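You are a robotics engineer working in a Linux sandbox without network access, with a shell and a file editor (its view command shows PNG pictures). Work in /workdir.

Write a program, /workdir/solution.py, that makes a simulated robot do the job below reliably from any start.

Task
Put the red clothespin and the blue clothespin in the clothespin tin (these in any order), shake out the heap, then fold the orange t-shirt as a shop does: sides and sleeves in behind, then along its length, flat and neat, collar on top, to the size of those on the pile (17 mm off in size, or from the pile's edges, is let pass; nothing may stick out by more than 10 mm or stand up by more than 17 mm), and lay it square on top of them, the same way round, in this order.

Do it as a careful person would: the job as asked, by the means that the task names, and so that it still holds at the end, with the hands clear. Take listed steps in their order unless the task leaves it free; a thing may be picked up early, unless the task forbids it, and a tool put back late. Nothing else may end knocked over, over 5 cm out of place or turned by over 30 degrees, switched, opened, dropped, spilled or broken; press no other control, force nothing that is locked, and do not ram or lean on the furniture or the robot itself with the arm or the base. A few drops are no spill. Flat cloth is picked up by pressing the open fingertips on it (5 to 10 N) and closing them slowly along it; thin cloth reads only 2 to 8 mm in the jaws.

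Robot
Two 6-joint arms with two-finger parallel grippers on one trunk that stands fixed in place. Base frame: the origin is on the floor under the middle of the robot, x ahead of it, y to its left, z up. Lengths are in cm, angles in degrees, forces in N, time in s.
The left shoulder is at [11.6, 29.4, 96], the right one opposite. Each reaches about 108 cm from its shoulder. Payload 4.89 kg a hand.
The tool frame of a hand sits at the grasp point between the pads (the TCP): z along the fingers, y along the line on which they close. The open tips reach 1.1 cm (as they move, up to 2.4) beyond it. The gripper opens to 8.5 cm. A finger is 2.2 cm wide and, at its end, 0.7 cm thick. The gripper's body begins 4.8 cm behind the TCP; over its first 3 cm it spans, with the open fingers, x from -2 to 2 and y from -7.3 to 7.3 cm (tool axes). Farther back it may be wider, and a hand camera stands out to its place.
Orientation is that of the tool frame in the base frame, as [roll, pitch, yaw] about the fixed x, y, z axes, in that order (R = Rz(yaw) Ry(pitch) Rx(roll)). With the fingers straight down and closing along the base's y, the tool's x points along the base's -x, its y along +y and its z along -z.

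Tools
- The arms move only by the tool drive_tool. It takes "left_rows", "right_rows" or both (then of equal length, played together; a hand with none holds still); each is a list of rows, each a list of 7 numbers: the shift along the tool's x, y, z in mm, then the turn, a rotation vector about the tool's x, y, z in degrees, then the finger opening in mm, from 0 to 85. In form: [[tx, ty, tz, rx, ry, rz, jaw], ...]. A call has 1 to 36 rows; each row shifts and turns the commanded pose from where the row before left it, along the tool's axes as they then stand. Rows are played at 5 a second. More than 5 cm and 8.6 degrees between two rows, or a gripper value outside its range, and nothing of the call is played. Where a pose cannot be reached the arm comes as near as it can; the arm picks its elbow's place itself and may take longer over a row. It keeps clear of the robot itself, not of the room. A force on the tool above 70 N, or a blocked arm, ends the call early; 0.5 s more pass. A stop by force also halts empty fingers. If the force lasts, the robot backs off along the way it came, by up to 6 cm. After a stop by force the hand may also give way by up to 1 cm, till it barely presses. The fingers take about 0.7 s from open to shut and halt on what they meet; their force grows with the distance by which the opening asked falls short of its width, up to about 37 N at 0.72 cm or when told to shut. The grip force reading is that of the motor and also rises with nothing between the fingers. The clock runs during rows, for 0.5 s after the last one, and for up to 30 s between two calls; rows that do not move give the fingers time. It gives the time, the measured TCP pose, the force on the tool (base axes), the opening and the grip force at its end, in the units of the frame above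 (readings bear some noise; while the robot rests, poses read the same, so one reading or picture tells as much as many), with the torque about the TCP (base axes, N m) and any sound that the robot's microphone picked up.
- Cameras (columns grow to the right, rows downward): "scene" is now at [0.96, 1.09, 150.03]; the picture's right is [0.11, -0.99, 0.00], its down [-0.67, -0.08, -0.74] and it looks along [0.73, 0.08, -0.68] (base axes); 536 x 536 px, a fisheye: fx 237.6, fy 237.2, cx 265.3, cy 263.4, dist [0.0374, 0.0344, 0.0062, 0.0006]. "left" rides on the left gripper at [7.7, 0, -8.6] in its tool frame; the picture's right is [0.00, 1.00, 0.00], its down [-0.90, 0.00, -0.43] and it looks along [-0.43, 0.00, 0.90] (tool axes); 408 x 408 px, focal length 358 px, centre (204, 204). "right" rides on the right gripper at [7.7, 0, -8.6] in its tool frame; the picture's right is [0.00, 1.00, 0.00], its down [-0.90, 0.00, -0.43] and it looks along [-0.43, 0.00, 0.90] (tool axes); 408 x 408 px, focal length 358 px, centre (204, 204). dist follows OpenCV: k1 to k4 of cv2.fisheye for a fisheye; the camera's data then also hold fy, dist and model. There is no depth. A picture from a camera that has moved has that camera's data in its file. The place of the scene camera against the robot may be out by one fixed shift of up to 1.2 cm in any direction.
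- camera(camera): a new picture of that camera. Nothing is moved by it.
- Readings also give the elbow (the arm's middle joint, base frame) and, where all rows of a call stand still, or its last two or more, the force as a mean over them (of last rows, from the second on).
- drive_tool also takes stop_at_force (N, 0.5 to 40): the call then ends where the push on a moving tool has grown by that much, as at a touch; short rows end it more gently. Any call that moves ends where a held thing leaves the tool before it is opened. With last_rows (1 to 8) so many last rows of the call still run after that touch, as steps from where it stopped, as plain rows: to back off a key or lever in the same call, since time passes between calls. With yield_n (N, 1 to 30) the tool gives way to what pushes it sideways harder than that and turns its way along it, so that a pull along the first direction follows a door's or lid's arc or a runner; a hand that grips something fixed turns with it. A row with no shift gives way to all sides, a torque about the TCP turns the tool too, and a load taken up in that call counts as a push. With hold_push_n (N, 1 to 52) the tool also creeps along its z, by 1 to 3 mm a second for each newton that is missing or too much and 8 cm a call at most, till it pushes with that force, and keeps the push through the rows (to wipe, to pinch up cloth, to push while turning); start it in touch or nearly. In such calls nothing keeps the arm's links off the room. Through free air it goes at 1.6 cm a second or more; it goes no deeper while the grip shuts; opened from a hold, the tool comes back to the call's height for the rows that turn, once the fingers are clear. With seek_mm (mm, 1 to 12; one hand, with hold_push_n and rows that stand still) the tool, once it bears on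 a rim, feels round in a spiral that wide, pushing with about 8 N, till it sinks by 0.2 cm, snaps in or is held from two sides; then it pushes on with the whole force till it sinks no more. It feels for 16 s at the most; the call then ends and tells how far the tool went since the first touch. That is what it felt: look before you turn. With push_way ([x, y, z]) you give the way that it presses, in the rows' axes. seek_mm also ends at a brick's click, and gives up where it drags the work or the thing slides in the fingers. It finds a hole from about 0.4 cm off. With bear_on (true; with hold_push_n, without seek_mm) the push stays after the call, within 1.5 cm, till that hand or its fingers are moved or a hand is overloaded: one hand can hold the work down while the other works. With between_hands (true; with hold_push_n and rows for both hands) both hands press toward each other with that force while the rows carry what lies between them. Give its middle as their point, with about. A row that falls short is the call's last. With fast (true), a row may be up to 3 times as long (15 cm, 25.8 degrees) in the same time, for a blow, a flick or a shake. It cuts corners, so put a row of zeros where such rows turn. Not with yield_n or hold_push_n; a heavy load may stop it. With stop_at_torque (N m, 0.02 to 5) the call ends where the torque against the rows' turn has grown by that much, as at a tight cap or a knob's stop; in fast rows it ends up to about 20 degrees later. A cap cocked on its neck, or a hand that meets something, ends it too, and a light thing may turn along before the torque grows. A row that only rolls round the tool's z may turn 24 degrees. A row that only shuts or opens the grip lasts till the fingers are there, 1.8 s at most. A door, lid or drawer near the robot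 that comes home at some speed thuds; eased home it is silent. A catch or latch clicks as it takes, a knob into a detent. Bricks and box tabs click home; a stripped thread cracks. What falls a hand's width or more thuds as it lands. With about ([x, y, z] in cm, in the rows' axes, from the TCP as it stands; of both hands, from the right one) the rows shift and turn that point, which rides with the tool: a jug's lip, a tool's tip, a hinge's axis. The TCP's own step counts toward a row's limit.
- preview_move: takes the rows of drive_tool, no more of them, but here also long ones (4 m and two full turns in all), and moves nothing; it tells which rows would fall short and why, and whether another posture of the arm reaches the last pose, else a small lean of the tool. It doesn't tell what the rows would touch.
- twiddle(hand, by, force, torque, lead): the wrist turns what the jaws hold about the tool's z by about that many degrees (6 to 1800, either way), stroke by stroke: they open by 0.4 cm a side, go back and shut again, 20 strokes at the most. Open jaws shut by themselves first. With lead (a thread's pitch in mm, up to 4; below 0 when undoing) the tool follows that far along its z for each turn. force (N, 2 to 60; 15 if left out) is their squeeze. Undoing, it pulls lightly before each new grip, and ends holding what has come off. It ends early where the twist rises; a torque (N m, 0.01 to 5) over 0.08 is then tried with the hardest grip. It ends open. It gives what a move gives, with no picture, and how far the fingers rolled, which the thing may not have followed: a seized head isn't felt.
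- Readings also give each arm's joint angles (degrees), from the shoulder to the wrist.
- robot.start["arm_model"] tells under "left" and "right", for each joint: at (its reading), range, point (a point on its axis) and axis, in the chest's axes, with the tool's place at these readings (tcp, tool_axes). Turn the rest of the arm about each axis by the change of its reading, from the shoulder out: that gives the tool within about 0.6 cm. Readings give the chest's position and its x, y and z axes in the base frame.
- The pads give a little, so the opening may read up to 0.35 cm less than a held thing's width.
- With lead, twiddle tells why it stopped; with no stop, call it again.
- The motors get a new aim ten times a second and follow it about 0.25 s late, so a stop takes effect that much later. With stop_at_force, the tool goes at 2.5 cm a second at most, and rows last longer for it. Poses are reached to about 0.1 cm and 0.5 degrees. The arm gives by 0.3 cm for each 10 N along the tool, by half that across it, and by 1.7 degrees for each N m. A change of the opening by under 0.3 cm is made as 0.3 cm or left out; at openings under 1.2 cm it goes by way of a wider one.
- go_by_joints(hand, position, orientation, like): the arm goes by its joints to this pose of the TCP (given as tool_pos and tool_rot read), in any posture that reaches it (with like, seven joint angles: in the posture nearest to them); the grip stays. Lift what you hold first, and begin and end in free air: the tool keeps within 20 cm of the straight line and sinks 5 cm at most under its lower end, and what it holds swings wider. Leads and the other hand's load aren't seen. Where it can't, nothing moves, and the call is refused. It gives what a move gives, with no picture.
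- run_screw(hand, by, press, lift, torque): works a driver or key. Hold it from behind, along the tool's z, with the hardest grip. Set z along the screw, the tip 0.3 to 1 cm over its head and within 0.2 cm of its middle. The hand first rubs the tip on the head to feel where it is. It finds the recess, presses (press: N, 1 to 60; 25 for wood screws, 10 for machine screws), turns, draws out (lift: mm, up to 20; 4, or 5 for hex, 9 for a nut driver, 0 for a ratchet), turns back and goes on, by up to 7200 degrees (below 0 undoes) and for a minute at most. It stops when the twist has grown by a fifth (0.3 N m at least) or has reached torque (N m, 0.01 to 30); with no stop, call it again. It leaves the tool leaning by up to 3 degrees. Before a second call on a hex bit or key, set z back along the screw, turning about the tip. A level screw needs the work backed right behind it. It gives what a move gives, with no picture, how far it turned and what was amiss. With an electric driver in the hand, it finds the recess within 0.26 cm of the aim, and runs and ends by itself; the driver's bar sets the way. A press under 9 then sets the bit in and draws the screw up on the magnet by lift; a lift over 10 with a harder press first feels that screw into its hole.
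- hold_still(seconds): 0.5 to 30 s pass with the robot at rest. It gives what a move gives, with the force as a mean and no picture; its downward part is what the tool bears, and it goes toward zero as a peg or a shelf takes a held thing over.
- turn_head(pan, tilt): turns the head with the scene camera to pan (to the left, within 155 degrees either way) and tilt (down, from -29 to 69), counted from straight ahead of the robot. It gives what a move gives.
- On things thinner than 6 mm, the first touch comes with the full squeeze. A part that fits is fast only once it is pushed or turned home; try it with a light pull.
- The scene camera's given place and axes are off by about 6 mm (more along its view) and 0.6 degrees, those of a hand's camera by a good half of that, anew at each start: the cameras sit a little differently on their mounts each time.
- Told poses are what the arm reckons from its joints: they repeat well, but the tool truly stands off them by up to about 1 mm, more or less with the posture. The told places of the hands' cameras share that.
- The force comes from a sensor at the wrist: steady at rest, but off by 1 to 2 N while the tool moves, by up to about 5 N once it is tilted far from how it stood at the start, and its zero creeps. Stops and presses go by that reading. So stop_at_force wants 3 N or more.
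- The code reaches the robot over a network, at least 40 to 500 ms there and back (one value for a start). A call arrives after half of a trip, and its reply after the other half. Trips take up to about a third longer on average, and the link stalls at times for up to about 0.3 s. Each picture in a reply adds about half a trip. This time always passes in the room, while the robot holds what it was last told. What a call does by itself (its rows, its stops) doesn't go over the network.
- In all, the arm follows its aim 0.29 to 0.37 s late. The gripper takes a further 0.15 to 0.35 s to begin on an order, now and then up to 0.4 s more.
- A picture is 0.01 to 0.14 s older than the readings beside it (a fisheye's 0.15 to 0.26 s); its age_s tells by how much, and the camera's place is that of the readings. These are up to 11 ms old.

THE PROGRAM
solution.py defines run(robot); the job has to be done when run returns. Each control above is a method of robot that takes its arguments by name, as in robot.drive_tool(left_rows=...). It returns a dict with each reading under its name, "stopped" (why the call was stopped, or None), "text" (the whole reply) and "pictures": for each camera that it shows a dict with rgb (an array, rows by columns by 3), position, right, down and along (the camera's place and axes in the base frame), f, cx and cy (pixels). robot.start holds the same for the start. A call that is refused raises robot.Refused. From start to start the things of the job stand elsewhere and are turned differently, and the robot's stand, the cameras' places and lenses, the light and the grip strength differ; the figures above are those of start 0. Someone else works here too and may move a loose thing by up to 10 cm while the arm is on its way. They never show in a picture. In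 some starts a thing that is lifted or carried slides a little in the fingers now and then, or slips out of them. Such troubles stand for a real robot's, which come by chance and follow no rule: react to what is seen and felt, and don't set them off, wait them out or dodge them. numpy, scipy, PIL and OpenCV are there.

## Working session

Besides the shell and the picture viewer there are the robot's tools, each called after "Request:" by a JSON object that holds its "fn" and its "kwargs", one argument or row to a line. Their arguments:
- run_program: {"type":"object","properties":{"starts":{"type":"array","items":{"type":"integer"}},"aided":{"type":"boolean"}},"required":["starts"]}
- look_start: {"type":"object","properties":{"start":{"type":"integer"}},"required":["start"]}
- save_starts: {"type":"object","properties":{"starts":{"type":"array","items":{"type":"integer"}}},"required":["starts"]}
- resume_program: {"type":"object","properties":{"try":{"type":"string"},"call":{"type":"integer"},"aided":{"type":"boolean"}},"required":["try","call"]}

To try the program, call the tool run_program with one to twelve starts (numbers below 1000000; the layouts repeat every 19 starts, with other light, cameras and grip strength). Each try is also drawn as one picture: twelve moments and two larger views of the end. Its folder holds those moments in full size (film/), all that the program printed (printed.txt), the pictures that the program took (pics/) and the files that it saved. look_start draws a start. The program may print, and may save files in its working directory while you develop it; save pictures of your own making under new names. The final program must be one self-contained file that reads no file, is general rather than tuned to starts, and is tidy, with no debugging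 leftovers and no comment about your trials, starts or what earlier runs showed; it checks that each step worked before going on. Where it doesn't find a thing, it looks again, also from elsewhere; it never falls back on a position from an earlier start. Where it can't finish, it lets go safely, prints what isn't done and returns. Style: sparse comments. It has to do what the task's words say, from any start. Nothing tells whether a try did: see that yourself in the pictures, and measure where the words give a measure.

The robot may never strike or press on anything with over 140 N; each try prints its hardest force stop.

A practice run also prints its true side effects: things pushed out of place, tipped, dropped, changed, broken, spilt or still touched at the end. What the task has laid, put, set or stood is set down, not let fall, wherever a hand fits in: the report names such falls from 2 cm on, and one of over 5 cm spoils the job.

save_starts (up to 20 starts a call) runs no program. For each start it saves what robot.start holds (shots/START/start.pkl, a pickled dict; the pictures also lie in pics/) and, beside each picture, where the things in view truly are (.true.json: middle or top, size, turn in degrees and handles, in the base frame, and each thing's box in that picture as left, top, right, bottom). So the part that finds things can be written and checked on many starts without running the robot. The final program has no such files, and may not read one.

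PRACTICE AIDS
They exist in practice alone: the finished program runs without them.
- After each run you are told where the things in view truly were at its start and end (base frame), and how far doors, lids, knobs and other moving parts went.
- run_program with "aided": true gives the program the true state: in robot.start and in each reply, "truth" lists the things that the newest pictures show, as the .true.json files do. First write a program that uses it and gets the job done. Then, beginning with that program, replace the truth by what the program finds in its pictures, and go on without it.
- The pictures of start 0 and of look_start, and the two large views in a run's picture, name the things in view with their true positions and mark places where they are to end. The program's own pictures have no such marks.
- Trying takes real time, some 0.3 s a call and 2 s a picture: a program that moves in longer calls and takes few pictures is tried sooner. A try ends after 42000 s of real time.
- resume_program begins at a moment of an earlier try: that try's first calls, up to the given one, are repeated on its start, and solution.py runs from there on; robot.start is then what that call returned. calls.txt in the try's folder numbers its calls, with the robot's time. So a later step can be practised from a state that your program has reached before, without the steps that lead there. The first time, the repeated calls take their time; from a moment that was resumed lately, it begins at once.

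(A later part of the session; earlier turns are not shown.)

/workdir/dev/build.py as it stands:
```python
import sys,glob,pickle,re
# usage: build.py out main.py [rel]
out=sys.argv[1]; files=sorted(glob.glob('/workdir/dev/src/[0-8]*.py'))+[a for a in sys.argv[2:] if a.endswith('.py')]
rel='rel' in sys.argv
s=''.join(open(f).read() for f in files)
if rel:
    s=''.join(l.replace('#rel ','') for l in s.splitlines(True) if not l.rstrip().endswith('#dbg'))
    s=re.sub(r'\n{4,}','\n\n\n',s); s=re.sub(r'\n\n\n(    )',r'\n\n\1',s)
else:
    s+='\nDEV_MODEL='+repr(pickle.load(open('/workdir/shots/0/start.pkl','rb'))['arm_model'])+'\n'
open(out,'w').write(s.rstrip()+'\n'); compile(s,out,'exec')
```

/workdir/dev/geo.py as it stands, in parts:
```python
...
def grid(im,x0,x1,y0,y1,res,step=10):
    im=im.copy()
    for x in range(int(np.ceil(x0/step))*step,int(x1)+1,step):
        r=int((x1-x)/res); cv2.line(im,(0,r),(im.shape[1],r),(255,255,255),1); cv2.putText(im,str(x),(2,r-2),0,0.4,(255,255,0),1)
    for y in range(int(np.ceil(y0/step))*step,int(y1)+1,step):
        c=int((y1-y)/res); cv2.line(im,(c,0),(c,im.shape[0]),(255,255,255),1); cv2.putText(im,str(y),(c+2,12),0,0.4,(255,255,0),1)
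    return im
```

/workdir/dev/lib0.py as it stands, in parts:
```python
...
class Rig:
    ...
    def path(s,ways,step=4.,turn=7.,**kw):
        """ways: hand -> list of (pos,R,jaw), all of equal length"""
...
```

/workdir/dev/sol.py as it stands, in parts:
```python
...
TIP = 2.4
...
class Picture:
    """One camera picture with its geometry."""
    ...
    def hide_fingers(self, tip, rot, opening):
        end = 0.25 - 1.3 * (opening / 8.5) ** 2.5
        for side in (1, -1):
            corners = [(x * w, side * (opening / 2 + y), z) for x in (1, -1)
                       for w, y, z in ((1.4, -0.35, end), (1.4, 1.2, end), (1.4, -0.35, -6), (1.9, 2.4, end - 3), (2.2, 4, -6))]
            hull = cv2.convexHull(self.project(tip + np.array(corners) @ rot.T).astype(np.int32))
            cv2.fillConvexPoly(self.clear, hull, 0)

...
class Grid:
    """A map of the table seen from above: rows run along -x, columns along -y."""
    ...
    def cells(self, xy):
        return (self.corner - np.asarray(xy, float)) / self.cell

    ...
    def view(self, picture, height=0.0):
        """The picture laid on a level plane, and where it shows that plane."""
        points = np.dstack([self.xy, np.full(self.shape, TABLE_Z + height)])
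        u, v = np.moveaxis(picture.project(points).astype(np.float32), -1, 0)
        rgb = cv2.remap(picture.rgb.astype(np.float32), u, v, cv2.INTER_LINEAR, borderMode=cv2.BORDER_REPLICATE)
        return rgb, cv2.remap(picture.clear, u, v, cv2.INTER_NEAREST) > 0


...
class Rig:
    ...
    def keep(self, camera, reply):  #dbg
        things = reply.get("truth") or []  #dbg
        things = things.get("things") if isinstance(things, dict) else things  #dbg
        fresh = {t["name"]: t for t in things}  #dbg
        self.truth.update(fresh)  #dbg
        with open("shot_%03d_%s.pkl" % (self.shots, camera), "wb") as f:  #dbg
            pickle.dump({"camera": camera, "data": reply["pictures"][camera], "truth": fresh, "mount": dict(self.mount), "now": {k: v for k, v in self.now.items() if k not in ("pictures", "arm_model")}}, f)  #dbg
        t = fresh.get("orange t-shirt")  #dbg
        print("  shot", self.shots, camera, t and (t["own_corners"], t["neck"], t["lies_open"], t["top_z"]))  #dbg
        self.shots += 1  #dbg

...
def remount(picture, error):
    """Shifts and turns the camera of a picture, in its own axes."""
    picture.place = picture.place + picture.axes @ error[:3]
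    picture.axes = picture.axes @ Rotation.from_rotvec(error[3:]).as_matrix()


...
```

View /tmp/a.png

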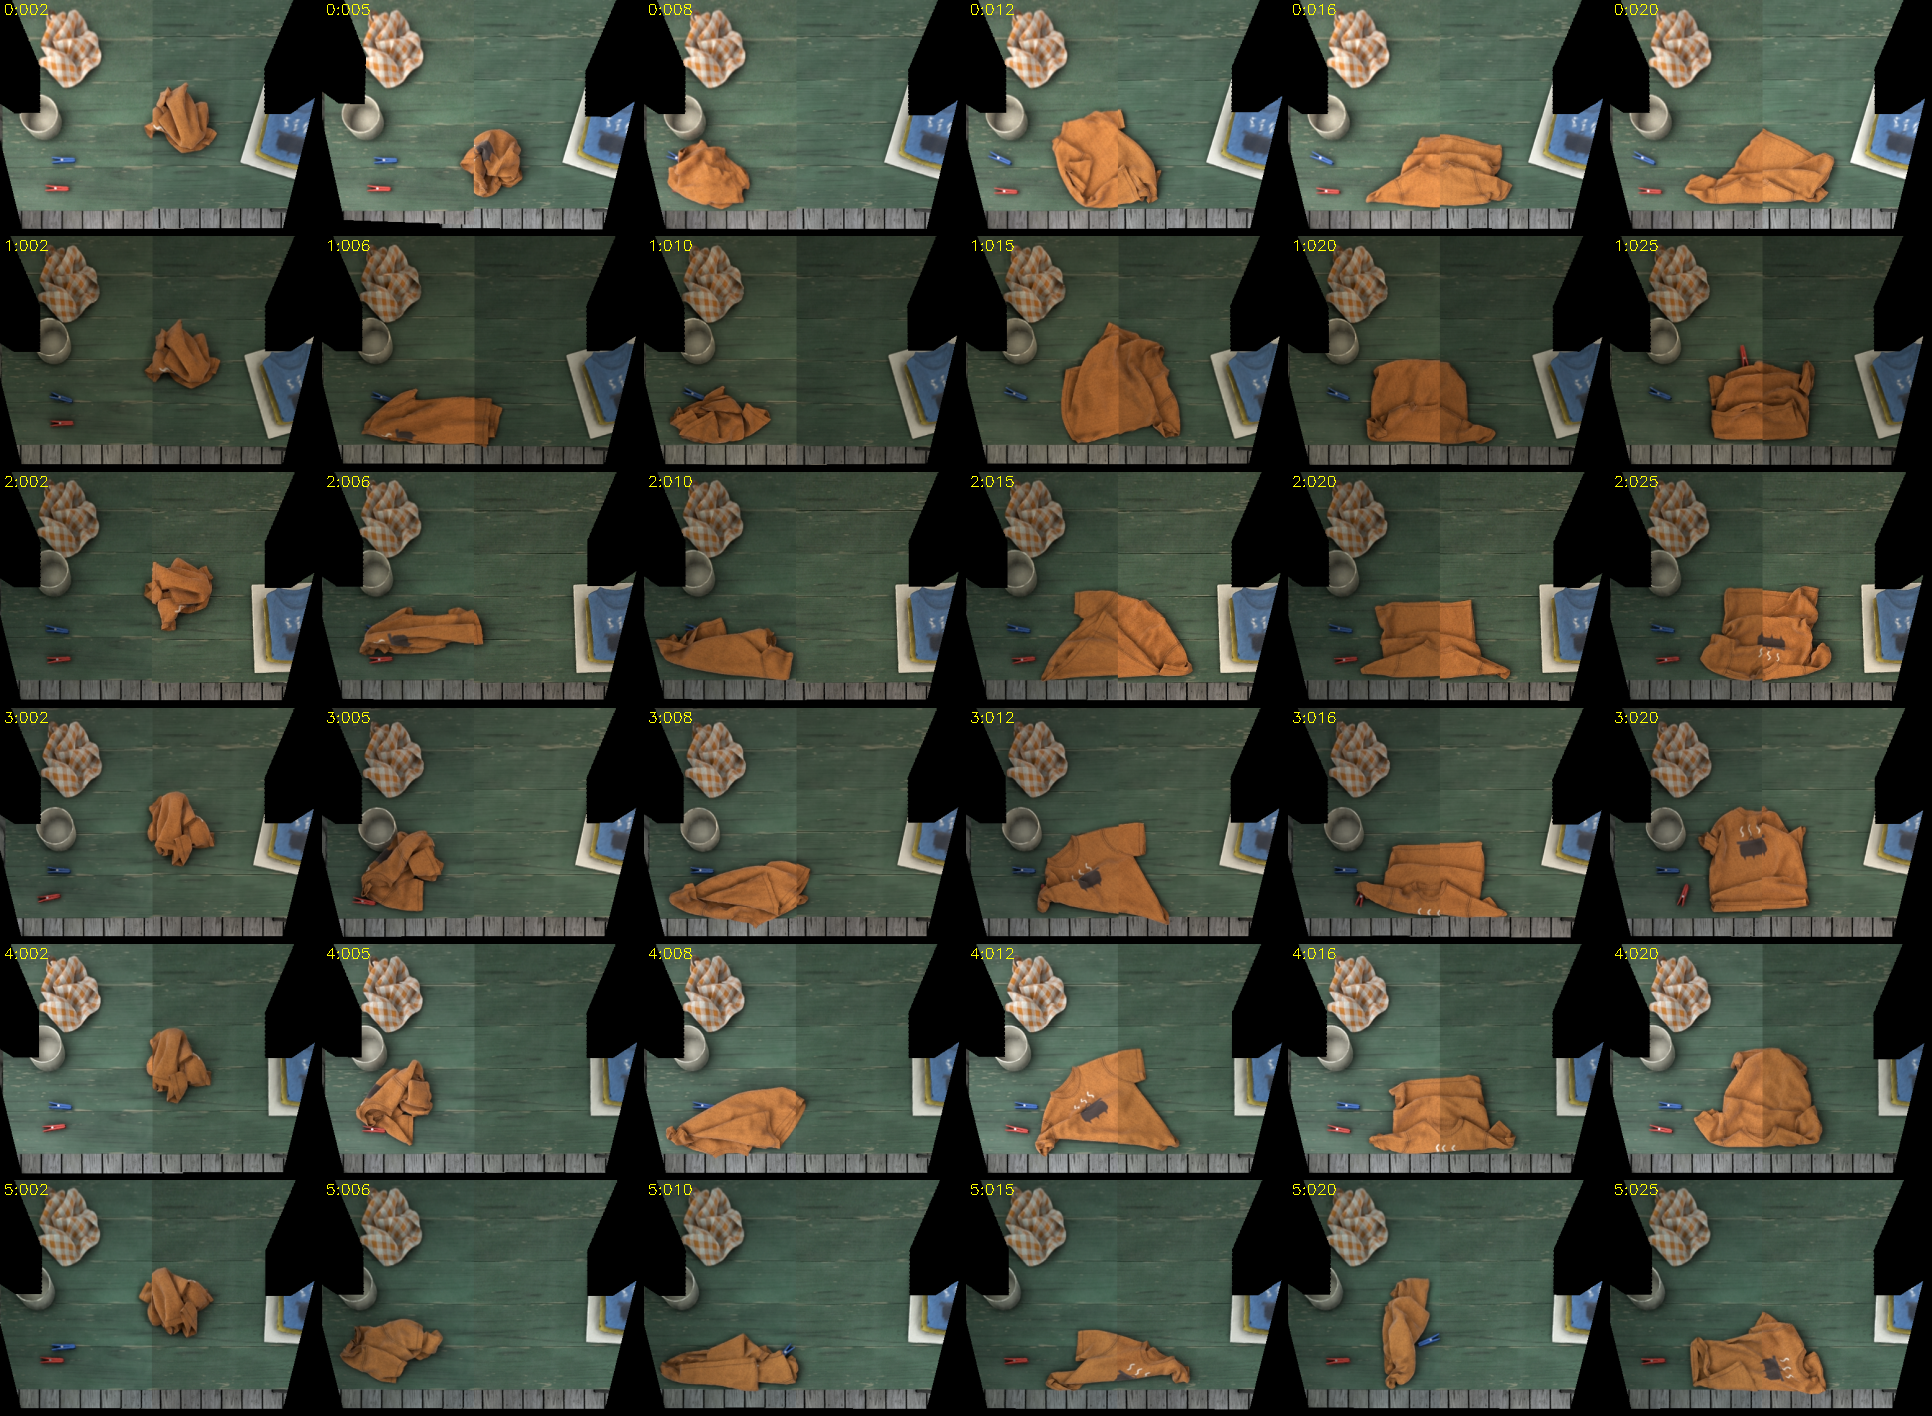

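View /tmp/b.png

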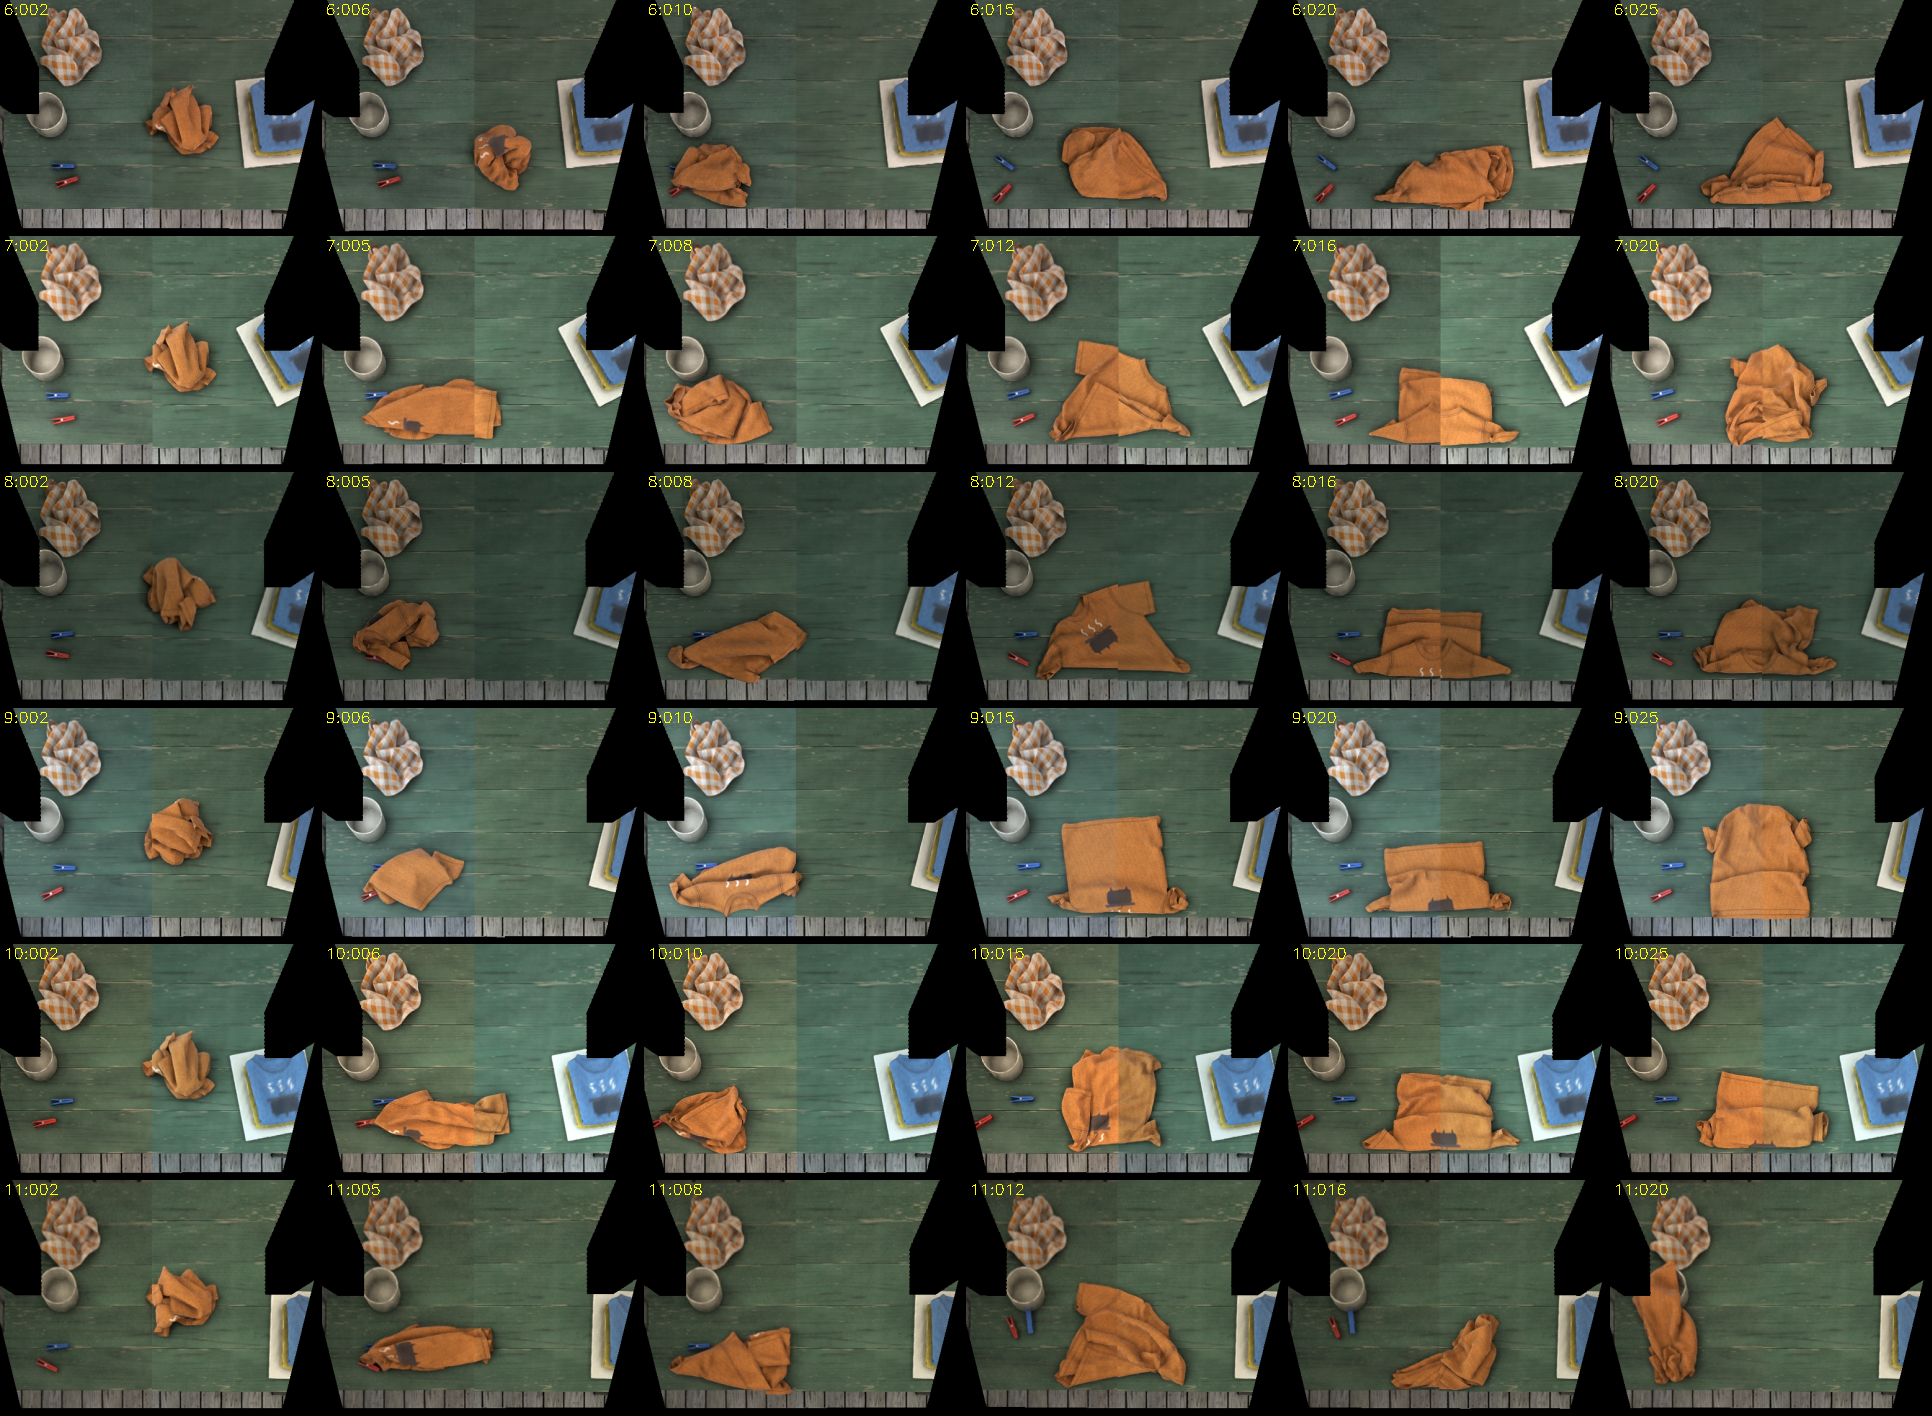

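```bash
cd /workdir; python3 dev/build.py dev/sol.py; cat > dev/util.py <<'EOF'
import sys,glob;sys.path.insert(0,'/workdir/dev')
from sol import *
def load(run,n):
    d=pickle.load(open(glob.glob('/workdir/runs/%s/shot_%03d_*'%(run,n))[0],'rb'))
    p=Picture(d['data']); c=d['camera']; p.cam=c; p.now=d['now']; p.truth=d['truth']
    if c!='scene':
        remount(p,d['mount'][c])
        rot=Rotation.from_euler('xyz',d['now'][c+'_tool_rot'],degrees=True).as_matrix()
        p.hide_fingers(np.array(d['now'][c+'_tool_pos'])+TIP*rot[:,2],rot,d['now'][c+'_grip_width'])
    return p
def save(ims,cols,out='/tmp/o.png'):
    ims=[np.clip(i,0,255).astype(np.uint8) for i in ims]
    ims=[np.dstack([i]*3) if i.ndim==2 else i for i in ims]
    H=max(i.shape[0] for i in ims);W=max(i.shape[1] for i in ims)
    ims=[np.pad(i,((0,H-i.shape[0]),(0,W-i.shape[1]),(0,0))) for i in ims]
    ims+=[ims[0]*0]*(-len(ims)%cols)
    cv2.imwrite(out,np.vstack([np.hstack(ims[i:i+cols]) for i in range(0,len(ims),cols)])[...,::-1])
def px(grid,xy): 
    c=grid.cells(np.asarray(xy)[...,:2]); return np.round(c[...,::-1]).astype(int)
EOF
python3 - <<'EOF'
import sys;sys.path.insert(0,'/workdir/dev')
from util import *
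G=Grid((55,105,-18,42),0.1); ims=[]
for s,n in ((3,11),(4,11),(7,11),(9,14),(9,26),(3,21)):
    p=load('005_start%d'%s,n); im=G.view(p,0.3)[0].copy()
    t=p.truth['orange t-shirt']; oc=np.array(t['own_corners']+[t['neck']])
    for i,c in enumerate(oc): cv2.circle(im,px(G,c),3,(0,255,255),-1); cv2.putText(im,'0123n'[i],px(G,c)+4,0,.5,(0,255,255),1)
    ims.append(im)
save(ims,3)
D=[]
for f in glob.glob('/workdir/runs/005_start*/shot_*left.pkl'):
    t=pickle.load(open(f,'rb'))['truth'].get('orange t-shirt')
    if t:
        oc=np.array(t['own_corners']+[t['neck']]); D.append(np.linalg.norm(oc[:,None]-oc,axis=2))
D=np.sort(D,0); print(D[-1].round(1)); print(D[-3].round(1))
EOF
```

```text
[[ 0.  31.7 48.7 33.  39.3]
 [31.7  0.  34.4 47.8 41.8]
 [48.7 34.4  0.  48.2 26.1]
 [33.  47.8 48.2  0.  25.7]
 [39.3 41.8 26.1 25.7  0. ]]
[[ 0.  31.5 46.9 31.9 38.4]
 [31.5  0.  33.5 45.6 41. ]
 [46.9 33.5  0.  47.1 25.7]
 [31.9 45.6 47.1  0.  25.1]
 [38.4 41.  25.7 25.1  0. ]]
```

View /tmp/o.png

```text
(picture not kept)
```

```bash
cd /workdir; ls; ls dev dev/src; ls runs | head -80; nproc; free -g
```

```text
dev
pics
runs
shots
solution.py
start0
dev:
build.py
cloth.py
devmain.py
e1.py
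e2.py
e3.py
geo.py
jit.py
kin.py
lib0.py
mock.py
sheet.py
sol.py
src
t2.py
t_pins.py
util.py

dev/src:
00_core.py
10_pins.py
20_handle.py
002_start2
003_start0
004_start0
004_start1
004_start10
004_start11
004_start2
004_start3
004_start4
004_start5
004_start6
004_start7
004_start8
004_start9
005_start0
005_start1
005_start10
005_start11
005_start2
005_start3
005_start4
005_start5
005_start6
005_start7
005_start8
005_start9
2
               total        used        free      shared  buff/cache   available
Mem:               3           0           3           0           0           3
Swap:              0           0           0
```

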